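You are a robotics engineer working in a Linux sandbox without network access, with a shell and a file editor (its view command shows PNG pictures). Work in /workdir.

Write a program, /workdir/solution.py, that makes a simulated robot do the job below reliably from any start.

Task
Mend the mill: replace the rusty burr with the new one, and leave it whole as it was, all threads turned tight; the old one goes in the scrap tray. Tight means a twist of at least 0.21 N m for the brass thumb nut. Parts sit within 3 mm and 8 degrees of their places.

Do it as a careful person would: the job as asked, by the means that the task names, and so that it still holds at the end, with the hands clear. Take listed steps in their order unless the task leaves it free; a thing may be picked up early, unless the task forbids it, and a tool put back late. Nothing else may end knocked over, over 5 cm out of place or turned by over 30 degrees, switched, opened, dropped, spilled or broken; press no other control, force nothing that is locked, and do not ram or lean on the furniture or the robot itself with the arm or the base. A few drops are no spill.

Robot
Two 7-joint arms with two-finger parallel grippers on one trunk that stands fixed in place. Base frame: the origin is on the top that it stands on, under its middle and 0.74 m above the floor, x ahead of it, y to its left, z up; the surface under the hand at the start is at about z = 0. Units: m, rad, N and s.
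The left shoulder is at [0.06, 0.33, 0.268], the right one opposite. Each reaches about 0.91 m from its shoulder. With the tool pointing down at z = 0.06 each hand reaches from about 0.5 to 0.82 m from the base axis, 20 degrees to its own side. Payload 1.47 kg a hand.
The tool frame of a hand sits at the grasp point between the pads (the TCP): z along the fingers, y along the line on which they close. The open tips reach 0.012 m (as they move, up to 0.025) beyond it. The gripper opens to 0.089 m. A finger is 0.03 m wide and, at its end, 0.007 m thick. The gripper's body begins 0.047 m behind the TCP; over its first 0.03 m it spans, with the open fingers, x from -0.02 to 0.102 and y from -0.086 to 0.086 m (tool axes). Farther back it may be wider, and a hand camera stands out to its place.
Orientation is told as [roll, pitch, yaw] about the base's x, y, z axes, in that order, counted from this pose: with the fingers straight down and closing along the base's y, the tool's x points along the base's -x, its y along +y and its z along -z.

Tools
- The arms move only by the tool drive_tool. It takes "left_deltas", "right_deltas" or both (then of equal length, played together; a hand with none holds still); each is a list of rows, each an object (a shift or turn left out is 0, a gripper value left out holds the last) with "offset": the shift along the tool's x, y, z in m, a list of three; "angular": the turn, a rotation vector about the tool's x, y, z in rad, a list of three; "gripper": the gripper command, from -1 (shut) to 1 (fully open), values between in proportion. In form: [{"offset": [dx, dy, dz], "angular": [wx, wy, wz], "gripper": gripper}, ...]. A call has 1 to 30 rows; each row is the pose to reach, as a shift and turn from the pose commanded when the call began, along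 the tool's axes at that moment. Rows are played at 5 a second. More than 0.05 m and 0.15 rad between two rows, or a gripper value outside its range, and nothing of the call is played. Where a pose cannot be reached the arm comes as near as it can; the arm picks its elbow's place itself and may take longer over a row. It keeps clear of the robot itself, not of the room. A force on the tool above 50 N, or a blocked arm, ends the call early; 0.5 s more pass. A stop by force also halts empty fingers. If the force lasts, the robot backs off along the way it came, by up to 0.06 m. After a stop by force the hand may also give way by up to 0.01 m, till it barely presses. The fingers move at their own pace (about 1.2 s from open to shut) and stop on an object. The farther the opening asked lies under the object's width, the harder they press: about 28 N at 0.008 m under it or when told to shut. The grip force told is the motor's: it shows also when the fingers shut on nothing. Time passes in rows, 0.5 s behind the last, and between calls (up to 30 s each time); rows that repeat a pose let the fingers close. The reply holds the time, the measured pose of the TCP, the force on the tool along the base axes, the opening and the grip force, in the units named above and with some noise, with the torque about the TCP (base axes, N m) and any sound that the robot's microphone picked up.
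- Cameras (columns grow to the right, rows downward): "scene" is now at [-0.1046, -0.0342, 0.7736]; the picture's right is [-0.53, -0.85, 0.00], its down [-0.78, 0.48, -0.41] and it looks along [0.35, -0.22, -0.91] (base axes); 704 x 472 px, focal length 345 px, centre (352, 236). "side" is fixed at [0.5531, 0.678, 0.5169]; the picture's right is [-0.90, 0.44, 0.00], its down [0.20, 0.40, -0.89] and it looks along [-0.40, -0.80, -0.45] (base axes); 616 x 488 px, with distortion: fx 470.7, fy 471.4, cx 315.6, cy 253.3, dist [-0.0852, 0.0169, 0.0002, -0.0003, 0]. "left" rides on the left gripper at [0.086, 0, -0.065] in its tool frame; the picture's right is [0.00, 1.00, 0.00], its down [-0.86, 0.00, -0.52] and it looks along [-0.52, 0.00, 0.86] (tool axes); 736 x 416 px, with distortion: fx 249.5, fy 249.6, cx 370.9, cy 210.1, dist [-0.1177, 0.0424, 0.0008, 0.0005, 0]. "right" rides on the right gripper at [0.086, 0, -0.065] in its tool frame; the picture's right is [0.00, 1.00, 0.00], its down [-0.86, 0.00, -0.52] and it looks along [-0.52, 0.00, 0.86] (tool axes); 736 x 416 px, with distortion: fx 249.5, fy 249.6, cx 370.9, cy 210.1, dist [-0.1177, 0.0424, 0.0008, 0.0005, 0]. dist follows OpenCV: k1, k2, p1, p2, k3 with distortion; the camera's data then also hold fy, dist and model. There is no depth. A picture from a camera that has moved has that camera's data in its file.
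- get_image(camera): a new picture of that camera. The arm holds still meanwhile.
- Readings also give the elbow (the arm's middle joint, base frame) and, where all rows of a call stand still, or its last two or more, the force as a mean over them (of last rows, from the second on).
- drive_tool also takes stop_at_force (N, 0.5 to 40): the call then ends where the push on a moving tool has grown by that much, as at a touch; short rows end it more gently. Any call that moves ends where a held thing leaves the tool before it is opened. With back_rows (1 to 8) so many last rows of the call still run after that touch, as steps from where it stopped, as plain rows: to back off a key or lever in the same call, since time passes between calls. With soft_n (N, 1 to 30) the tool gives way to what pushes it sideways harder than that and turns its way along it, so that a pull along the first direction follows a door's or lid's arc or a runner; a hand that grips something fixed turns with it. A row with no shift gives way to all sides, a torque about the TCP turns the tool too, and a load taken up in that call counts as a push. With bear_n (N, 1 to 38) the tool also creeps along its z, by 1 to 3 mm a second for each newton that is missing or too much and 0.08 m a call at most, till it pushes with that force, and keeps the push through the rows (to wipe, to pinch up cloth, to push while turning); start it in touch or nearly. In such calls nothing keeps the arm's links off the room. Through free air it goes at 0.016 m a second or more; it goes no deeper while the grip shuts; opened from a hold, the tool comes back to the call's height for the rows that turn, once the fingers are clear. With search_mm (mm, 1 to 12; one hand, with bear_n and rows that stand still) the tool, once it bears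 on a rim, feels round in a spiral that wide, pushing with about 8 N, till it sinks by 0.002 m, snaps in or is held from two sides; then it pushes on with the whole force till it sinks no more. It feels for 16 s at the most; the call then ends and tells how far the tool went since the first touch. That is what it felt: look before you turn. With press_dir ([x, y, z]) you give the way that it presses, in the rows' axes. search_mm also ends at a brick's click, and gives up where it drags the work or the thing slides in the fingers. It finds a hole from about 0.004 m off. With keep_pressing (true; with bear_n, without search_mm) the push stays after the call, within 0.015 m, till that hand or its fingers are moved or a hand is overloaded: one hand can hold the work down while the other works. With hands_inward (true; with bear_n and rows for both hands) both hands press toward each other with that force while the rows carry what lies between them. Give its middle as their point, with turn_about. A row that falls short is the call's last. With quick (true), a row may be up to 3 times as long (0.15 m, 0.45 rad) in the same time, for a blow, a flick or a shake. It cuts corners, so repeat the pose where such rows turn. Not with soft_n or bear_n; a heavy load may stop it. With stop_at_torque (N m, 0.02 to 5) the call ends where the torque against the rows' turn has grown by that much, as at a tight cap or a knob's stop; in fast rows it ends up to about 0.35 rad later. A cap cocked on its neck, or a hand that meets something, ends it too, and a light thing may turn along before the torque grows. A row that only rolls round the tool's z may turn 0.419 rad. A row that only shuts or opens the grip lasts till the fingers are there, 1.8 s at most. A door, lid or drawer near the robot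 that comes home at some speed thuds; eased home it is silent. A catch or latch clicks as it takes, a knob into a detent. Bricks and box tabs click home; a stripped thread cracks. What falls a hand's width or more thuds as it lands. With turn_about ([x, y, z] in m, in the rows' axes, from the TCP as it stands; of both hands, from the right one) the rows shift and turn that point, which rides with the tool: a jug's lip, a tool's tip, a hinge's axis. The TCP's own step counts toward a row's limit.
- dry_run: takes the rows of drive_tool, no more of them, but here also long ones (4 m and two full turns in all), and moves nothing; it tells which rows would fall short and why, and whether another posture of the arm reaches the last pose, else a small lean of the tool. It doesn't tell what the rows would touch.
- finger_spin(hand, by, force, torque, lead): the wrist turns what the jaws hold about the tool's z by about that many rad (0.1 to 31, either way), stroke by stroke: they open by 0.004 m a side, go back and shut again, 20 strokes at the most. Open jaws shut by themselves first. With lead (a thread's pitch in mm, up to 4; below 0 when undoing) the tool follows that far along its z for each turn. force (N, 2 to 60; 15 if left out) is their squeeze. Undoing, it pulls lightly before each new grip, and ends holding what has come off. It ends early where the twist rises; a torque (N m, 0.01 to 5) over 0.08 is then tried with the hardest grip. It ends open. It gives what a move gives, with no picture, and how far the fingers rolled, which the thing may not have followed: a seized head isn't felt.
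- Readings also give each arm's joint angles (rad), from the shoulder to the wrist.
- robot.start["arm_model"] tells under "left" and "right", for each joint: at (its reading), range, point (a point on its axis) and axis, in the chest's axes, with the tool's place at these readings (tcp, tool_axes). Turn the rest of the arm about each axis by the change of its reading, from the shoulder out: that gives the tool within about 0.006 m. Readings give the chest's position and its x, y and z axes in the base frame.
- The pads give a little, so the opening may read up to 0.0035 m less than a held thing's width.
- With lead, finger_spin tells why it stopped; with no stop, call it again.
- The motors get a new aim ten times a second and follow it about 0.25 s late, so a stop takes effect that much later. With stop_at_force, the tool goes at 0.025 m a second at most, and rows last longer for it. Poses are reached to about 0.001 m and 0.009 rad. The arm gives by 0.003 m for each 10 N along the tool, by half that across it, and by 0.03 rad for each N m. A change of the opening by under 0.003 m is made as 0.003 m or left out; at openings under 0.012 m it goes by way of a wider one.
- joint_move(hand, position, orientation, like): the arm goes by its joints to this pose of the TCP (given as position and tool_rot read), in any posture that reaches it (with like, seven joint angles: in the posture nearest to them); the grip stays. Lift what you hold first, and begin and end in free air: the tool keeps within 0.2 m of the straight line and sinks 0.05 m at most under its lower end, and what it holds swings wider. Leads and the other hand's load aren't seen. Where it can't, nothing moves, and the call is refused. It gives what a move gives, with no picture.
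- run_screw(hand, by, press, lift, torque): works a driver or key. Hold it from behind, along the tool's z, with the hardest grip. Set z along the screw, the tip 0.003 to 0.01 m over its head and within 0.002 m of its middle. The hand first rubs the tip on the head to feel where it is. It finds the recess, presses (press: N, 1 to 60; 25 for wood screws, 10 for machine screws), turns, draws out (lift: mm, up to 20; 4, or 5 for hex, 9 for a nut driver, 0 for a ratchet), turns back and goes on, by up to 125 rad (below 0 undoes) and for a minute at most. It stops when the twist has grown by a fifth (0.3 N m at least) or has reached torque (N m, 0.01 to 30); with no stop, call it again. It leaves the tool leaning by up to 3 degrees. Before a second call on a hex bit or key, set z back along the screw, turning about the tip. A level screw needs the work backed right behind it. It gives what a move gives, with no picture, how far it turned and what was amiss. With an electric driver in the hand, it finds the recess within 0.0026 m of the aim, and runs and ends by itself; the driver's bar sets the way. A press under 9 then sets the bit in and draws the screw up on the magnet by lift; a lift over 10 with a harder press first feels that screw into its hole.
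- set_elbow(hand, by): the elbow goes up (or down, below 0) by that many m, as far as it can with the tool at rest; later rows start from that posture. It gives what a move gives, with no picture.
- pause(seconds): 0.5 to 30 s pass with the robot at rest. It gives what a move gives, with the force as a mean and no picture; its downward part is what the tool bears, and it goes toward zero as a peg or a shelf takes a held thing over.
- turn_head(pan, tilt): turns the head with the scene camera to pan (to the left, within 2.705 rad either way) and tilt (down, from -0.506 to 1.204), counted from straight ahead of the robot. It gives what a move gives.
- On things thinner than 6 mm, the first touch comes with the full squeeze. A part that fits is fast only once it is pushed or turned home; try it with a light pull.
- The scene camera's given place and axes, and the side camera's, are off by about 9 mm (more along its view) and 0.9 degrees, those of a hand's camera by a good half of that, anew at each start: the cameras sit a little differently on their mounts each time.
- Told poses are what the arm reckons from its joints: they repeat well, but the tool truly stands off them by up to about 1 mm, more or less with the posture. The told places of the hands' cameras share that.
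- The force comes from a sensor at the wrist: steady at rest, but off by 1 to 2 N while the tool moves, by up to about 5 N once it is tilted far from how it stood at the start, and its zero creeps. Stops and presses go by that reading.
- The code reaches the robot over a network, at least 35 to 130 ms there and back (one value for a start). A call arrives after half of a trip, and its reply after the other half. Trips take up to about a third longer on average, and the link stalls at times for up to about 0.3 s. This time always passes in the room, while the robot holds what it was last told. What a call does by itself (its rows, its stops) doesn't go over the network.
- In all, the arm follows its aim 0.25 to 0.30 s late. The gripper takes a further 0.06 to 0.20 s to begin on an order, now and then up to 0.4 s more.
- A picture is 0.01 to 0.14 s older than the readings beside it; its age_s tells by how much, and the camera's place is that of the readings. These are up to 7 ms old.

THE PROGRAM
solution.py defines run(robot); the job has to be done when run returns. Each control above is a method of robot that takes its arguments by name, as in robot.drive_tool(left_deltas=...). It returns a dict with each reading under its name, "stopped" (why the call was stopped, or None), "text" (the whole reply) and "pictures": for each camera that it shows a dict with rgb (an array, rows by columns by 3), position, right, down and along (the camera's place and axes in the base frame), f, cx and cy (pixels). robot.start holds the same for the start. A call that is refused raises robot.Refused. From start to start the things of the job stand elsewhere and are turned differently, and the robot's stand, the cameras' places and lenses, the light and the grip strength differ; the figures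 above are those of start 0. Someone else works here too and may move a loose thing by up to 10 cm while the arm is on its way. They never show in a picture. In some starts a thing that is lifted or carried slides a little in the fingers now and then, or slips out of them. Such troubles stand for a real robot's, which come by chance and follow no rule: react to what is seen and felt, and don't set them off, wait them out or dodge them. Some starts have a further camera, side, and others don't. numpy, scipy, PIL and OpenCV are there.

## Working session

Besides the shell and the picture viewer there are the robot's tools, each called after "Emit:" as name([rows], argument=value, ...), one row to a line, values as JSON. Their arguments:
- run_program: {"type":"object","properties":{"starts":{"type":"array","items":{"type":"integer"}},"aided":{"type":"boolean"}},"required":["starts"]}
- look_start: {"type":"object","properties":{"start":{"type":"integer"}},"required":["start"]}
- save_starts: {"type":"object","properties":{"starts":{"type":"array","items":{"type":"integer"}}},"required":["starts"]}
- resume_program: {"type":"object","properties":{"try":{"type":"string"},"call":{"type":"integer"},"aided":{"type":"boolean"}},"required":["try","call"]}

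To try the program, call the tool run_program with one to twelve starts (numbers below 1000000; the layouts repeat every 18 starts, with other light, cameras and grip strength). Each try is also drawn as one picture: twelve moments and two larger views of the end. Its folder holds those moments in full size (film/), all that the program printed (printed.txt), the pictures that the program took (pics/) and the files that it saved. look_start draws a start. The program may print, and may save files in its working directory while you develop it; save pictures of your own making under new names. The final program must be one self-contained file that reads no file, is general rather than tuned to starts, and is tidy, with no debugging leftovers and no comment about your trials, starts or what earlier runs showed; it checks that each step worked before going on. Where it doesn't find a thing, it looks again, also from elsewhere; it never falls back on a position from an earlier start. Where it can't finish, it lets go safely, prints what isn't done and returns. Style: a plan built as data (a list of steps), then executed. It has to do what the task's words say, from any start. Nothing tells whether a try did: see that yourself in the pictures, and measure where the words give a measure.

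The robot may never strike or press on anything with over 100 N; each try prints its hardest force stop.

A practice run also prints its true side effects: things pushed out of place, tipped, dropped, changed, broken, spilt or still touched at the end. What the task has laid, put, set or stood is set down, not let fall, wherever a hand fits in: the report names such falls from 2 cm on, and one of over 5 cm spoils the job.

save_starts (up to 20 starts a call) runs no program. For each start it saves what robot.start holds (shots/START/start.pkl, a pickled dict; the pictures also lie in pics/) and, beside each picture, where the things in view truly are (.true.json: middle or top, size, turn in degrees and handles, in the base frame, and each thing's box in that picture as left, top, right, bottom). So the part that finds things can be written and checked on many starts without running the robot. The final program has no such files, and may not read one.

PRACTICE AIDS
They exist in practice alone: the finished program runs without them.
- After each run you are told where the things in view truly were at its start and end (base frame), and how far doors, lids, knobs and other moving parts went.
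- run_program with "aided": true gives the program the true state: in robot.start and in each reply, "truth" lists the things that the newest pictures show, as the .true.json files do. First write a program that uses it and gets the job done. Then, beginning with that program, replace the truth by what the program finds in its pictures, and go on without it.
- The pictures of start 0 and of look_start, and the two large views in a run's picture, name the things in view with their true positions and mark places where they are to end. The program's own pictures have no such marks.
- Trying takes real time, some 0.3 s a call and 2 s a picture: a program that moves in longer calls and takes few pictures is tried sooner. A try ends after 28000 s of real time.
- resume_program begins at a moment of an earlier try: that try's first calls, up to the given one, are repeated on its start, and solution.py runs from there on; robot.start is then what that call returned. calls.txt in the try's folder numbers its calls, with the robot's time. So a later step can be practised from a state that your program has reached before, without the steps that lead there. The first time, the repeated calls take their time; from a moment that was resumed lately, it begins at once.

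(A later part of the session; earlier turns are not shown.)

```bash
cd /workdir; ls -la . src dev; wc -l src/*.py; cat src/a_geom.py
```

```text
.:
total 104
drwxr-xr-x  9 agent agent  4096 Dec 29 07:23 .
drwxr-xr-x 22 root  root   4096 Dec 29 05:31 ..
drwxr-xr-x  3 agent agent  4096 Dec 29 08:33 dev
drwxr-xr-x  2 agent agent  4096 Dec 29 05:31 pics
drwxr-xr-x 33 agent agent  4096 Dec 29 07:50 runs
drwxr-xr-x 20 agent agent  4096 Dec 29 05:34 shots
-rw-r--r--  1 agent agent 68319 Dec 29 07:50 solution.py
drwxr-xr-x  2 agent agent  4096 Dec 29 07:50 src
drwxr-xr-x  3 agent agent  4096 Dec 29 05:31 start0
drwxr-xr-x  2 agent agent  4096 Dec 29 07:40 v

dev:
total 204
drwxr-xr-x 3 agent agent 4096 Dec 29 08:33 .
drwxr-xr-x 9 agent agent 4096 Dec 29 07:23 ..
-rw-r--r-- 1 agent agent 1044 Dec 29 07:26 D.pkl
-rw-r--r-- 1 agent agent 1370 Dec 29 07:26 cal.pkl
-rw-r--r-- 1 agent agent 4460 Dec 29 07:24 cal.py
-rw-r--r-- 1 agent agent 3372 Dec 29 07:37 cams.pkl
-rw-r--r-- 1 agent agent 2729 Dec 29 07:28 col.py
-rw-r--r-- 1 agent agent 1676 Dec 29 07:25 dims.py
-rw-r--r-- 1 agent agent 1112 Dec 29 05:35 e1.py
-rw-r--r-- 1 agent agent 2519 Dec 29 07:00 e10.py
-rw-r--r-- 1 agent agent 8880 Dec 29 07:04 e11.py
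-rw-r--r-- 1 agent agent 1165 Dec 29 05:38 e2.py
-rw-r--r-- 1 agent agent  300 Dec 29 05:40 e3.py
-rw-r--r-- 1 agent agent 2113 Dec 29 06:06 e4.py
-rw-r--r-- 1 agent agent 1429 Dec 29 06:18 e5.py
-rw-r--r-- 1 agent agent 3305 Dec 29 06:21 e6.py
-rw-r--r-- 1 agent agent 3990 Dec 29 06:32 e7.py
-rw-r--r-- 1 agent agent 1100 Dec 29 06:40 e8.py
-rw-r--r-- 1 agent agent  500 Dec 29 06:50 e9.py
-rw-r--r-- 1 agent agent 4999 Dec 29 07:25 fitdims.py
-rw-r--r-- 1 agent agent  192 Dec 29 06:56 fix7.npy
-rw-r--r-- 1 agent agent 3845 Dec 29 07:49 hooks.py
-rw-r--r-- 1 agent agent  648 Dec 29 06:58 lay.py
-rw-r--r-- 1 agent agent 3464 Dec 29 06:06 lib0.py
-rw-r--r-- 1 agent agent 6163 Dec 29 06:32 lib1.py
-rwxr-xr-x 1 agent agent  197 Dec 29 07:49 mk.sh
-rw-r--r-- 1 agent agent  745 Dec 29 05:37 mont.py
-rw-r--r-- 1 agent agent 3085 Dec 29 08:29 off.py
-rwxr-xr-x 1 agent agent  169 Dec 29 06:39 pr.sh
-rw-r--r-- 1 agent agent  592 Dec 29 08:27 show.py
drwxr-xr-x 2 agent agent 4096 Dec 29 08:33 src_013
-rw-r--r-- 1 agent agent 1834 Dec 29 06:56 t1.py
-rw-r--r-- 1 agent agent 1387 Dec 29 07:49 t10.py
-rw-r--r-- 1 agent agent 1070 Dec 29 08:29 t11.py
-rw-r--r-- 1 agent agent  602 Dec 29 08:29 t12.py
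-rw-r--r-- 1 agent agent 2004 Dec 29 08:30 t13.py
-rw-r--r-- 1 agent agent  896 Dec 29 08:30 t14.py
-rw-r--r-- 1 agent agent 2507 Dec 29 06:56 t2.py
-rw-r--r-- 1 agent agent  931 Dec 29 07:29 t3.py
-rw-r--r-- 1 agent agent 1407 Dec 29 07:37 t4.py
-rw-r--r-- 1 agent agent 1263 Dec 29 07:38 t5.py
-rw-r--r-- 1 agent agent  828 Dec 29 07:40 t6.py
-rw-r--r-- 1 agent agent  272 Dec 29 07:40 t7.py
-rw-r--r-- 1 agent agent 2612 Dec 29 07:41 t8.py
-rw-r--r-- 1 agent agent  886 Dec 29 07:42 t9.py
-rw-r--r-- 1 agent agent 1829 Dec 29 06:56 vis0.py

src:
total 84
drwxr-xr-x 2 agent agent  4096 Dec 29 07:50 .
drwxr-xr-x 9 agent agent  4096 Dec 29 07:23 ..
-rw-r--r-- 1 agent agent  8067 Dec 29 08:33 a_geom.py
-rw-r--r-- 1 agent agent  4144 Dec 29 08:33 b_things.py
-rw-r--r-- 1 agent agent 18172 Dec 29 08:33 c_view.py
-rw-r--r-- 1 agent agent  6807 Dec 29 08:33 d_arm.py
-rw-r--r-- 1 agent agent  8869 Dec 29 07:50 e_scene.py
-rw-r--r-- 1 agent agent 20198 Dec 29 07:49 f_job.py
  228 src/a_geom.py
   86 src/b_things.py
  332 src/c_view.py
  141 src/d_arm.py
  160 src/e_scene.py
  455 src/f_job.py
 1402 total
import itertools
import math
from dataclasses import dataclass
from functools import cached_property, lru_cache

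import cv2
import numpy as np
from scipy import ndimage, optimize
from scipy.spatial.transform import Rotation

# ------------------------------------------------------------------ poses

UP = np.array([0.0, 0.0, 1.0])
FINGERS_DOWN = np.diag([-1.0, 1.0, -1.0])


def wrap(angle, period=2 * math.pi):
    return (angle + period / 2) % period - period / 2


def unit(v):
    return v / (np.linalg.norm(v, axis=-1, keepdims=True) + 1e-12)


def turn(vector):
    return Rotation.from_rotvec(vector).as_matrix()


def rotvec(matrix):
    return Rotation.from_matrix(matrix).as_rotvec()


def between(a, b):
    """The least turn that takes direction a to direction b."""
    return unit(np.cross(a, b)) * math.acos(np.clip(a @ b, -1, 1))


def bearing(v):
    return math.atan2(v[1], v[0])


def level(angle):
    return np.array([math.cos(angle), math.sin(angle), 0.0])


def gap(a, b):
    """Distance of two points in plan."""
    return math.hypot(a[0] - b[0], a[1] - b[1])


def grid(*axes):
    return np.stack(np.meshgrid(*axes, indexing="ij"), -1).reshape(-1, len(axes))


def ramp(x, zero, one):
    return np.clip((x - zero) / (one - zero), 0, 1)


class Pose:
    """Place p and axes R of one frame in another."""

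    def __init__(self, p=(0, 0, 0), R=None):
        self.p = np.array(p, float)
        self.R = np.eye(3) if R is None else R

    def __matmul__(self, other):
        return Pose(self.to_world(other.p), self.R @ other.R)

    def inverse(self):
        return Pose(-self.R.T @ self.p, self.R.T)

    def to_world(self, points):
        return np.asarray(points) @ self.R.T + self.p

    def to_local(self, points):
        return (np.asarray(points) - self.p) @ self.R

    def shifted(self, by):
        return Pose(self.p + by, self.R)

    def raised(self, by):
        return Pose(self.p + by * UP, self.R)

    def at_height(self, z):
        return self.raised(z - self.p[2])

    def advanced(self, by):
        return Pose(self.p + by * self.R[:, 2], self.R)

    def turned(self, vector, about=None):
        about, R = self.p if about is None else about, turn(vector)
        return Pose(about + R @ (self.p - about), R @ self.R)

    @property
    def yaw(self):
        return bearing(self.R[:, 0])

    @property
    def tilt(self):
        return math.acos(np.clip(self.R[2, 2], -1, 1))


def apart(a, b):
    """The distance and the angle between two poses."""
    return np.linalg.norm(a.p - b.p), np.linalg.norm(rotvec(a.R.T @ b.R))


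def standing(x, y, z=0.0, yaw=0.0):
    return Pose((x, y, z), turn(yaw * UP))


# ------------------------------------------------------------------ shapes

class Solid:
    """A convex body between two level polygons that are alike but for their size."""

    def __init__(self, colour, low, high, smooth=False, crisp=False):
        self.colour, self.smooth, self.crisp = colour, smooth, crisp
        self.corners = np.vstack([low, high])
        sides = unit(np.cross(np.roll(low, -1, 0) - low, high - low))
        self.normals = np.vstack([sides, -UP, UP])
        self.offsets = (self.normals * np.vstack([low, low[0], high[0]])).sum(1)

    def distance(self, points):
        return (points @ self.normals.T - self.offsets).max(-1)

    def crossing(self, points, ways, grown):
        """From where to where each ray runs inside the body."""
        speed = ways @ self.normals.T
        at = (self.offsets + grown - points @ self.normals.T) / np.where(abs(speed) < 1e-9, 1e-9, speed)
        return np.where(speed < 0, at, -1).max(1), np.where(speed >= 0, at, 1).min(1)

    def edges(self, eye):
        """Both ends of each outline or crisp edge, as seen from eye."""
        n = len(self.corners) // 2
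        k, following = np.arange(n), np.roll(np.arange(n), -1)
        faces = self.normals @ eye > self.offsets
        first, second = np.concatenate([k, k + n, k]), np.concatenate([following, following + n, k + n])
        sides = faces[:n]
        shows = np.concatenate([sides != faces[n], (sides != faces[n + 1]) | self.crisp,
                                (sides != np.roll(sides, 1)) | (self.crisp and not self.smooth)])
        return self.corners[np.array([first[shows], second[shows]])]

    def filling(self, step):
        """Points spread through the body."""
        low, high = self.corners.min(0), self.corners.max(0)
        counts = np.maximum(1, np.round((high - low) / step))
        points = grid(*(a + (np.arange(n) + 0.5) / n * (b - a) for a, b, n in zip(low, high, counts)))
        return points[self.distance(points) < -0.001]


def ring(radius, z, count, x=0.0, phase=0.0):
    return np.array([radius * level(2 * math.pi * (k + phase) / count) + (x, 0, z) for k in range(count)])


def cone(colour, z0, z1, r0, r1=None, x=0.0, crisp=False):
    r1 = r1 or r0
    count = 48 if r1 > 0.03 else 24 if max(r0, r1) > 0.008 else 12
    mean = 1 + (math.pi / count) ** 2 / 2
    return Solid(colour, ring(r0 * mean, z0, count, x), ring(r1 * mean, z1, count, x), True, crisp)


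def hexagon(colour, z0, z1, flats):
    return Solid(colour, *(ring(flats / math.sqrt(3), z, 6, phase=0.5) for z in (z0, z1)), crisp=True)


def box(colour, x0, x1, y0, y1, z0, z1):
    return Solid(colour, *(np.array([(x0, y0, z), (x1, y0, z), (x1, y1, z), (x0, y1, z)]) for z in (z0, z1)))


def slab(colour, z0, z1, half_x, half_y):
    return box(colour, -half_x, half_x, -half_y, half_y, z0, z1)


def lattice(solid, step):
    """Points all through a box, its corners included."""
    return grid(*(np.linspace(a, b, 2 + int((b - a) / step)) for a, b in zip(solid.corners[0], solid.corners[6])))


class Shape:
    """Convex solids, less one hollow."""

    def __init__(self, solids, hollow=None):
        self.solids, self.hollow = solids, hollow
        self.corners = np.vstack([s.corners for s in solids + [hollow] if s])
        self.middle = (self.corners.min(0) + self.corners.max(0)) / 2
        self.radius = np.linalg.norm(self.corners - self.middle, axis=1).max()
        grain = min(self.radius / 4, 0.0045 if self.radius < 0.07 else 0.02)
        self.filling = {}
        for solid in solids:
            self.filling.setdefault(solid.colour, []).extend(solid.filling(grain))

    def distance(self, points):
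        d = np.min([s.distance(points) for s in self.solids], axis=0)
        return np.maximum(d, -self.hollow.distance(points)) if self.hollow else d

    def hides(self, points, eye):
        """Whether the shape lies between each point and eye."""
        ways, skin = unit(eye - points), 0.00015
        free = self.hollow.crossing(points, ways, skin) if self.hollow else (1, -1)
        hidden = np.zeros(len(points), bool)
        for solid in self.solids:
            enter, leave = solid.crossing(points, ways, -skin)
            enter = np.maximum(enter, 0)
            hidden |= (leave > enter) & ((enter < free[0]) | (leave > free[1]))
        return hidden

    def contour(self, eye, step):
        """Points and directions of the edges that show from eye."""
        first, second = np.concatenate([s.edges(eye) for s in self.solids + [self.hollow] if s], axis=1)
        lengths = np.linalg.norm(second - first, axis=1)
        totals = np.cumsum(lengths)
        run = np.arange(step / 2, totals[-1], step)
        k = np.searchsorted(totals, run)
        tangents = unit(second - first)[k]
        points = second[k] - (totals[k] - run)[:, None] * tangents
        keep = (abs(self.distance(points)) < 0.0002) & ~self.hides(points, eye)
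        return points[keep], tangents[keep]


def clearance(points, bodies):
    """The least distance of the points from the table and from each (shape, pose), as far as that is small."""
    least = points[:, 2].min()
    for shape, pose in bodies:
        local = pose.to_local(points)
        near = local[np.linalg.norm(local - shape.middle, axis=1) < shape.radius + 0.04]
        least = min(least, shape.distance(near).min()) if len(near) else least
    return least
```

```bash
cd /workdir; cat src/b_things.py; cat src/c_view.py
```

```text
# ------------------------------------------------------------------ the things of the job

@dataclass(eq=False)
class Grip:
    middle: tuple
    width: float
    bite: float             # how far the fingertips reach past its middle
    across: tuple = None    # the line on which the fingers must close, if it matters


@dataclass(eq=False)
class Thing:
    name: str
    shape: Shape
    mark: tuple             # colour, middle and radius of the patch by which it is spotted
    period: float           # the turn after which it looks the same; 0 if it always does
    grips: tuple = ()
    lying: float = 0.0      # its tilt when it lies on its side

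    @property
    def pivot(self):
        return self.grips[0].middle if self.grips else self.shape.middle

    def body(self, pose):
        return [(self.shape, pose)]


def burr(name, colour, mark):
    shape = Shape([cone(colour, 0.0007, 0.027, 0.0211, 0.0115), cone(colour, 0.027, 0.0463, 0.0115, crisp=True),
                   hexagon(colour, 0.0463, 0.0572, 0.0151)], cone(None, 0, 0.0573, 0.0041, crisp=True))
    return Thing(name, shape, (mark, (0, 0, 0.02), 0.015), math.pi / 3, (Grip((0, 0, 0.040), 0.023, 0.009),), 1.77)


NEW_BURR = burr("new burr", "grey", "steel")
OLD_BURR = burr("rusty burr", "rust", "rust")
NUT = Thing("thumb nut",
            Shape([cone("brass", 0, 0.005, 0.009), cone("brass", 0.005, 0.016, 0.015),
                   cone("brass", 0.016, 0.017, 0.015, 0.014, crisp=True)], cone(None, -0.0001, 0.0171, 0.004, crisp=True)),
            ("brass", (0, 0, 0.01), 0.012), 0, (Grip((0, 0, 0.011), 0.030, 0.009),), math.pi / 2)
KNOB = 0.0798
CRANK = Thing("crank",
              Shape([cone("black", 0, 0.014, 0.0158, crisp=True),
                     box("black", 0.012, 0.085, -0.0069, 0.0069, 0.0015, 0.0045),
                     cone("wood", 0.0045, 0.0244, 0.0052, 0.0118, KNOB), cone("wood", 0.0244, 0.0356, 0.0118, x=KNOB),
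                     cone("wood", 0.0356, 0.0406, 0.0118, 0.0073, KNOB)], hexagon(None, -0.0001, 0.0141, 0.0156)),
              ("wood", (KNOB, 0, 0.028), 0.011), 2 * math.pi,
              (Grip((0, 0, 0.007), 0.033, 0.005, (0, 1, 0)), Grip((KNOB, 0, 0.028), 0.023, 0.011, (1, 0, 0))),
              math.pi / 2)
MILL_TOP, SPINDLE_TOP = 0.0847, 0.165
MILL = Thing("mill",
             Shape([slab("dark", 0.0017, 0.0108, 0.0652, 0.0652), slab("dark", 0.0108, 0.0815, 0.052, 0.052),
                    slab("dark", 0.0815, MILL_TOP, 0.0625, 0.0625), cone("dark", MILL_TOP, 0.122, 0.025, 0.0548),
                    cone("dark", 0.122, 0.1242, 0.0548)], cone(None, 0.1, 0.1243, 0.023, 0.0497, crisp=True)),
             ("dark", (0, 0, 0.065), 0.06), math.pi / 2)
SPINDLE = Shape([cone("dark", 0.094, SPINDLE_TOP, 0.004)])
TRAY = Thing("scrap tray",
             Shape([slab("red", 0, 0.025, 0.059, 0.049)], slab(None, 0.004, 0.0251, 0.056, 0.046)),
             ("red", (0, 0, 0.012), 0.045), math.pi)
TRAY_FLOOR = 0.004
SEAT = {OLD_BURR: 0.094, NEW_BURR: 0.094, CRANK: 0.140, NUT: 0.154}    # heights of the parts' feet on the mill
PITCH = 0.00125


def tip_reach(opening):
    return float(np.interp(opening, (0, 0.02, 0.04, 0.06, 0.089), (0.0244, 0.0254, 0.0242, 0.0212, 0.0124)))


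def finger_boxes(opening):
    """The fingers and their links in the tool frame."""
    tip, inner = tip_reach(opening), opening / 2
    pieces = ((0, 0.007, 0, 0.018), (0, 0.010, 0.018, 0.042), (0, 0.018, 0.040, 0.055), (-0.01, 0.042, 0.055, 0.085))
    return [box(None, -0.016, 0.016, *sorted((side * (inner + a), side * (inner + b))), tip - far, tip - near)
            for a, b, near, far in pieces for side in (-1, 1)]


WRIST = np.vstack([lattice(solid, 0.02) for solid in (box(None, -0.02, 0.104, -0.045, 0.045, -0.11, -0.047),
                                                      box(None, -0.04, 0.04, -0.065, 0.065, -0.15, -0.077),
                                                      box(None, -0.055, 0.055, -0.055, 0.055, -0.29, -0.15))])


@lru_cache
def finger_points(opening):
    boxes = finger_boxes(opening)
    return np.vstack([lattice(solid, 0.006 if k < 4 else 0.012) for k, solid in enumerate(boxes)])


# ------------------------------------------------------------------ pictures

class Camera:
    """What is learnt about the hand camera: its place on the tool and how it renders the table."""

    def __init__(self):
        self.mount = None
        self.table = None


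class View:
    """One picture of the hand camera, with the tool's pose and opening at that moment."""

    def __init__(self, camera, picture, tool, opening):
        self.camera, self.tool, self.opening = camera, tool, opening
        self.rgb = cv2.GaussianBlur(picture["rgb"].astype(np.float32), (0, 0), 0.6)
        self.focal = np.array([picture["f"], picture.get("fy", picture["f"])])
        self.centre = np.array([picture["cx"], picture["cy"]])
        self.dist = picture.get("dist", (0, 0, 0, 0, 0))
        if camera.mount is None:
            axes = np.column_stack([picture["right"], picture["down"], picture["along"]])
            camera.mount = tool.inverse() @ Pose(picture["position"], turn(rotvec(axes)))
            ahead = grid(np.linspace(-0.2, 0.1, 30), np.linspace(-0.25, 0.25, 50), [0]) + tool.at_height(0).p
            camera.table = np.percentile(self.read(self.rgb, self.project(ahead)), 65, axis=0)

    @property
    def eye(self):
        return self.tool @ self.camera.mount

    def project(self, points, mount=None):
        q = (self.tool @ (mount or self.camera.mount)).to_local(points)
        x, y = (q[..., i] / np.maximum(q[..., 2], 1e-3) for i in (0, 1))
        k1, k2, p1, p2, k3 = self.dist
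        r2 = np.minimum(x * x + y * y, 9.0)
        gain = 1 + r2 * (k1 + r2 * (k2 + r2 * k3))
        return np.stack([x * gain + 2 * p1 * x * y + p2 * (r2 + 2 * x * x),
                         y * gain + 2 * p2 * x * y + p1 * (r2 + 2 * y * y)], -1) * self.focal + self.centre

    @staticmethod
    def read(image, pixels):
        columns, rows = (np.clip(pixels[..., i] + 0.5, 0, image.shape[1 - i] - 1).astype(int) for i in (0, 1))
        return image[rows, columns]

    def clear(self):
        """1 where the picture shows the room, 0 where the hand covers it and along its border."""
        mask = np.zeros(self.rgb.shape[:2], np.uint8)
        mask[4:round(0.87 * len(mask)), 4:-4] = 1
        for solid in finger_boxes(self.opening):
            pixels = self.project(self.tool.to_world(solid.corners)).clip(-5000, 5000)
            cv2.fillConvexPoly(mask, cv2.convexHull(pixels.round().astype(np.int32)), 0)
        return cv2.erode(mask, np.ones((5, 5))).astype(np.float32)

    @cached_property
    def colours(self):
        """How well each pixel fits each colour, judged against the table's."""
        logs = np.log((self.rgb + 6) / (self.camera.table + 6)).astype(np.float32)
        light, red, blue = logs[..., 1], logs[..., 0] - logs[..., 1], logs[..., 2] - logs[..., 1]
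        coarse = ndimage.percentile_filter(light[::8, ::8], 65, size=11)
        shade = light - cv2.resize(cv2.blur(coarse, (5, 5)), light.shape[::-1])
        neutral = ramp(abs(red + 0.02), 0.12, 0.07) * ramp(blue, -0.14, -0.07)
        steel = neutral * ramp(light, -1.2, -0.85) * np.maximum(ramp(shade, -0.08, -0.25), ramp(blue, 0.04, 0.1))
        return {
            "table": ramp(abs(red), 0.08, 0.04) * ramp(abs(blue), 0.09, 0.05) * ramp(light, -0.75, -0.55),
            "brass": ramp(blue, -0.3, -0.45),
            "wood": ramp(abs(red - 0.18), 0.13, 0.08) * ramp(abs(blue + 0.21), 0.17, 0.1) * ramp(light, -1.2, -0.9),
            "black": ramp(light, -0.6, -0.9) * ramp(red, 0.14, 0.06),
            "dark": ramp(light, -0.6, -0.9) * ramp(red, 0.5, 0.38),
            "red": ramp(red, 0.42, 0.52) * ramp(light, -1.7, -1.3),
            "rust": ramp(red, 0.12, 0.22) * ramp(light, -0.95, -1.25) * ramp(blue, 0.07, 0) * ramp(blue, -0.5, -0.35),
            "steel": steel,
            "grey": np.maximum(steel, 0.6 * neutral),
        }

    @cached_property
    def grain(self):
        """The direction of the edges at each pixel, as cosine and sine of twice their normal's angle."""
        root = cv2.GaussianBlur(np.sqrt(self.rgb), (0, 0), 0.6)
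        dy, dx = np.gradient(root, axis=(0, 1))
        xx, yy, xy = (dx * dx).sum(2), (dy * dy).sum(2), (dx * dy).sum(2)
        return cv2.GaussianBlur(np.dstack([xx - yy, 2 * xy]) / (xx + yy + 0.15)[..., None], (0, 0), 1.2)

    def shows(self, points, others):
        """Whether the bodies leave each point in view."""
        shown = np.ones(len(points), bool)
        for shape, pose in others:
            shown &= ~shape.hides(pose.to_local(points), pose.to_local(self.eye.p))
        return shown

    def patch(self, colour, point, radius):
        """The middle of the patch of this colour that lies next to where the point shows."""
        rows, columns = np.nonzero(self.colours[colour] * self.clear() > 0.5)
        pixels, middle = np.column_stack([columns, rows]), self.project(point)
        size = self.focal[0] * radius / np.linalg.norm(point - self.eye.p)
        for widening in (2.5, 2, 1.5, 1.2, 1.2):
            near = np.linalg.norm(pixels - middle, axis=1) < widening * size
            if near.sum() < 0.2 * size ** 2:
                return None
            middle = pixels[near].mean(0)
        return middle

    def outline(self, shape, pose, others=()):
        """The contour points of a shape that the others leave in view, their pixels and normals."""
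        eye = self.eye.p
        step = np.linalg.norm(eye - pose.to_world(shape.middle)) / self.focal[0] * max(2.5, 50 * shape.radius)
        points, tangents = shape.contour(pose.to_local(eye), step)
        points, tangents = pose.to_world(points), tangents @ pose.R.T
        shown = self.shows(points, others)
        points, tangents = points[shown], tangents[shown]
        pixels = self.project(points)
        return points, pixels, unit(self.project(points + 1e-4 * tangents) - pixels)[:, ::-1] * (1, -1)

    def nearest_edges(self, pixels, normals, reach):
        """How far along each normal the best edge lies, and how sure it is."""
        s = np.arange(-reach - 1, reach + 1.01, 0.25)
        line = pixels[:, None] + s[:, None] * normals[:, None]
        beside = (normals[:, ::-1] * (1, -1))[:, None]
        profile = sum(cv2.remap(self.rgb, (line + k * beside).astype(np.float32), None, cv2.INTER_LINEAR,
                                borderMode=cv2.BORDER_REPLICATE) for k in (-1, 0, 1)) / 3
        slope, s = np.linalg.norm(profile[:, 4:] - profile[:, :-4], axis=2), s[2:-2]
        before, here, after = slope[:, :-2], slope[:, 1:-1], slope[:, 2:]
        peaks = np.where((here > before) & (here >= after), here, 0)
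        best = np.argmax(np.sqrt(peaks) / (1 + (s[1:-1] / reach) ** 2), axis=1)
        before, here, after, peak = (a[np.arange(len(best)), best] for a in (before, here, after, peaks))
        vertex = np.clip((before - after) / (2 * (before - 2 * here + after) - 1e-6), -0.5, 0.5)
        return s[best + 1] + 0.25 * vertex, ramp(peak, 3, 15)


# ------------------------------------------------------------------ finding things in pictures

ON_TABLE = np.array([0.01, 0.01, 0, 0, 0, 0.3])                 # how far a fit may shift and turn a thing
ANYHOW = np.array([0.01, 0.01, 0.01, 0.3, 0.3, 0.3])
IN_HAND = np.array([0.008, 0.0005, 0.008, 0.01, 0.1, 0.1])
ON_SPINDLE = np.array([0.0005, 0.0005, 0.005, 0, 0, 0.3])
SAGGING = np.array([0.001, 0.001, 0.005, 0.03, 0.1, 0.3])
MOUNT_PLAY = np.array([0.005, 0.005, 0.007, 0.008, 0.008, 0.008])


def nudge(x):
    return Pose(x[:3], turn(x[3:6]))


def fit(views, bodies, frame, play, others=(), reaches=(5, 3, 2, 1.5), calibrate=False):
    """Draws a rigid group of (shape, pose) onto the edges in the views, within the play along the frame's axes.

    Returns the first body's new pose and the share of the outline that meets an edge.
    With calibrate, the camera's mount is corrected as well.
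    """
    camera, play = views[0].camera, np.concatenate([play, MOUNT_PLAY * calibrate])
    mount, x, free, masks = camera.mount, np.zeros(12), np.flatnonzero(play), [v.clear() for v in views]

    def motion(y):
        return frame @ nudge(y * play) @ frame.inverse()

    for reach in reaches:
        moved, rows, misses, weights = motion(x), [], [], []
        placed = [(shape, moved @ pose) for shape, pose in bodies]
        trials = [(motion(y) @ moved.inverse(), mount @ nudge((y * play)[6:])) for y in x + 0.01 * np.eye(12)[free]]
        for view, mask in zip(views, masks):
            found = [view.outline(*body, placed[:i] + placed[i + 1:] + list(others)) for i, body in enumerate(placed)]
            points, pixels, normals = (np.vstack(a) for a in zip(*found))
            points, pixels, normals = (a[view.read(mask, pixels) > 0] for a in (points, pixels, normals))
            if len(points):
                miss, weight = view.nearest_edges(pixels, normals, reach)
                rows.append(np.column_stack([((view.project(m.to_world(points), c) - pixels) * normals).sum(1) / 0.01
                                             for m, c in trials]))
                misses.append(miss)
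                weights.append(weight)
        if sum(map(len, misses)) < 15:
            return bodies[0][1], 0.0
        slopes, miss, weight, step = np.vstack(rows), np.concatenate(misses), np.concatenate(weights), 0 * x[free]
        for _ in range(4):
            w = weight ** 2 / (1 + ((miss - slopes @ step) * 3 / reach) ** 2)
            step = np.linalg.solve(slopes.T * w @ slopes + np.eye(len(free)), slopes.T @ (w * miss) - x[free])
        x[free] += step
        camera.mount = mount @ nudge((x * play)[6:])
    return motion(x) @ bodies[0][1], float(np.mean(weight * np.exp(-(miss - slopes @ step) ** 2)))


def centre_on_nut(views, mill):
    """Corrects the mill's place and the camera's mount roughly, by where the brass of the nut shows."""
    camera, nut = views[0].camera, mill.to_world((SEAT[NUT] + 0.011) * UP)
    seen = [(view, pixel) for view in views if (pixel := view.patch("brass", nut, 0.016)) is not None]

    def misses(x):
        mount, point = camera.mount @ nudge(x[:6] * MOUNT_PLAY), nut + 0.02 * np.append(x[6:], 0)
        return np.concatenate([x] + [view.project(point, mount) - pixel for view, pixel in seen])

    x = optimize.least_squares(misses, np.zeros(8), loss="soft_l1").x
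    camera.mount = camera.mount @ nudge(x[:6] * MOUNT_PLAY)
    return mill.shifted(0.02 * np.append(x[6:], 0))


def likeness(views, masks, bodies, shifts, others=(), edges=True):
    """For each shift of the bodies, how well the views show their colours and outlines (about 0 to 1)."""
    sums = {}

    def add(key, values, seen):
        sums[key] = sums.get(key, 0) + np.array([(values * seen).sum(1), seen.sum(1) + 0.1 * seen.shape[1]])

    for view, mask in zip(views, masks):
        middle = bodies[0][1].to_world(bodies[0][0].middle)
        moves = (view.project(middle + shifts) - view.project(middle))[:, None]
        for shape, pose in bodies:
            for colour, points in shape.filling.items():
                points = pose.to_world(points[::1 + len(points) // 60])
                pixels = view.project(points) + moves
                add(colour, view.read(view.colours[colour], pixels), view.read(mask, pixels) * view.shows(points, others))
            if edges:
                _, pixels, normals = view.outline(shape, pose, others)
                doubled = np.column_stack([normals[:, 0] ** 2 - normals[:, 1] ** 2, 2 * normals.prod(1)])
                add("edges", (view.read(view.grain, pixels + moves) * doubled).sum(2), view.read(mask, pixels + moves))
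    shares = {key: 1.1 * total / count for key, (total, count) in sums.items()}
    outline = shares.pop("edges", None)
    colour = np.mean(list(shares.values()), axis=0)
    return (colour + outline) / 2 if edges else colour


def table_places(z, step):
    return grid(np.arange(-0.1, 0.75, step), np.arange(-0.85, 0.5, step), [z])


def sightings(views, thing, places, others, count, doubt=0.0):
    """Those of the places where the views best show the thing's mark amid other colours."""
    colour, _, radius = thing.mark
    total, seen = np.zeros(len(places)), np.zeros(len(places))
    for view in views:
        mask = view.clear()
        image = cv2.blur(view.colours[colour] * mask, (3, 3))
        shown = np.flatnonzero(view.read(mask, view.project(places)) * view.shows(places, others))
        inside = view.read(image, view.project(places[shown, None] + ring(0.55 * radius, 0, 5))).mean(1)
        marked = shown[inside > 0.1]
        around = view.read(image, view.project(places[marked, None] + ring(3 * radius, 0, 10)))
        total[marked] += np.sqrt(np.clip(inside[inside > 0.1] - np.sort(around)[:, 6], 0, 1))
        seen[shown] += 1
    score, best = total / (seen + 0.5) - doubt, []
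    while len(best) < count and score.max() > 0.25:
        best.append(places[score.argmax()])
        score[np.linalg.norm(places - best[-1], axis=1) < 0.02 + radius] = 0
    return best


def shortlist(views, bodies, seeds, shifts, count, others=(), edges=True):
    """The seed poses that are most like the views, each at its best shift."""
    masks = [view.clear() for view in views]
    scores = [likeness(views, masks, bodies(seed), shifts, others, edges) for seed in seeds]
    best = sorted(range(len(seeds)), key=lambda k: -scores[k].max())[:count]
    return [seeds[k].shifted(shifts[scores[k].argmax()]) for k in best]


def judged_fit(views, thing, seed, play, others, axes=None):
    """Fits the thing from a seed; returns its pose, and how well edges and colours bear that out."""
    pose, quality = fit(views, thing.body(seed), Pose(seed.to_world(thing.pivot), axes), play, others)
    colour = likeness(views, [view.clear() for view in views], thing.body(pose), np.zeros((1, 3)), others, edges=False)
    return pose, quality * math.sqrt(colour[0])


def track(views, thing, pose, play, others, axes=np.eye(3)):
    """Measures a thing that should be near this pose, within the play along the axes."""
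    spin = 0.35 if thing.period == math.pi / 3 else 0.06
    shifts = grid(*(np.arange(-4, 5) * 0.25 * p if p > 0.002 else [0] for p in play[:3])) @ axes.T
    turns = grid([0], [0, -0.1, 0.1] if play[4] else [0], [0, -spin, spin] if thing.period else [0])
    seeds = [pose.turned(axes @ by, pose.to_world(thing.pivot)) for by in turns]
    fits = [judged_fit(views, thing, seed, play, others, axes) for seed in shortlist(views, thing.body, seeds, shifts, 3)]
    return max(fits, key=lambda pair: pair[1])


def attitudes(thing):
    """Turns that cover all the ways in which a thing can stand or lie."""
    if not thing.grips:
        return [turn(spin * UP) for spin in np.arange(0, thing.period, 0.12)]
    return [turn(tilt * level(way)) @ turn(spin * UP)
            for tilt in np.linspace(0, math.pi, 11)
            for way in np.linspace(0, 2 * math.pi, max(1, round(20 * math.sin(tilt))), endpoint=False)
            for spin in np.arange(0, max(thing.period, 0.1), 0.32 if thing is CRANK else 0.53)]


def recognise(views, thing, place, others):
    """Measures a thing whose mark was sighted near the place, however it lies; it has to rest on something."""
    step, low, found = max(0.003, thing.shape.radius / 20), place[2] < MILL_TOP, []
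    coarse, fine = (grid(s, s, [0] if low else s) for s in (np.arange(-1, 2) * 3 * step, np.arange(-4, 5) * step))
    seeds = [Pose(place - R @ thing.mark[1], R) for R in attitudes(thing)]
    if low:
        seeds = [seed.raised(-seed.to_world(thing.shape.corners)[:, 2].min()) for seed in seeds]
        seeds = [seed for seed in seeds if seed.to_world(thing.mark[1])[2] < place[2] + 0.025]
    for least, most, count in ((0, 0.2, 2), (0.2, 2.6, 6), (2.6, 4, 2)):
        band = [seed for seed in seeds if least <= seed.tilt < most]
        band = shortlist(views, thing.body, band, coarse, 25 * count, edges=False)
        for seed in shortlist(views, thing.body, band, fine, count):
            pose, credit = judged_fit(views, thing, seed, ANYHOW if thing.grips else ON_TABLE, others)
            space = clearance(pose.to_world(thing.shape.corners), others) if thing.grips else 0
            found.append((pose, credit / (1 + ((space if low else min(space, 0.002)) / 0.005) ** 2)))
    return max(found, key=lambda pair: pair[1])


def whole_mill(pose):
    return MILL.body(pose) + CRANK.body(pose.raised(SEAT[CRANK])) + NUT.body(pose.raised(SEAT[NUT]))


def spot_mill(views):
    """The rough pose of the mill with its crank and nut on, or None."""
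    places = sightings(views, MILL, table_places(MILL.mark[1][2], 0.008), (), 3)
    seeds = [standing(x, y, 0, yaw) for x, y, _ in places for yaw in np.arange(0, 2 * math.pi, 0.15)]
    steps = np.arange(-8, 9) * 0.005
    return next(iter(shortlist(views, whole_mill, seeds, grid(steps, steps, [0]), 1, edges=False)), None)


class Table:
    """How much bare table there is round each point, leaving aside the things of the job."""
    STEP = 0.01
    AXES = np.arange(-0.2, 0.9, STEP), np.arange(-0.9, 0.7, STEP)

    def __init__(self, views, bodies):
        cells = grid(*self.AXES, [0])
        votes, seen = np.zeros(len(cells)), np.full(len(cells), 0.1)
        for view in views:
            pixels = view.project(cells)
            shown = view.read(view.clear(), pixels) * view.shows(cells, bodies)
            votes += shown * view.read(cv2.blur(view.colours["table"], (3, 3)), pixels)
            seen += shown
        bare = votes / seen
        for shape, pose in bodies:
            bare[shape.distance(pose.to_local(cells)) < 0.03] = 1
        bare = ndimage.median_filter(bare.reshape([len(axis) for axis in self.AXES]), 3) > 0.6
        bare = ndimage.binary_opening(bare, iterations=3)
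        self.rooms = (ndimage.distance_transform_edt(bare) - ndimage.distance_transform_edt(~bare)) * self.STEP

    def room(self, points):
        """The distance to the nearest other thing or edge; negative within them."""
        index = [(np.asarray(points)[..., i] - axis[0]) / self.STEP for i, axis in enumerate(self.AXES)]
        return ndimage.map_coordinates(self.rooms, np.reshape(index, (2, -1)), order=1, mode="nearest")
```

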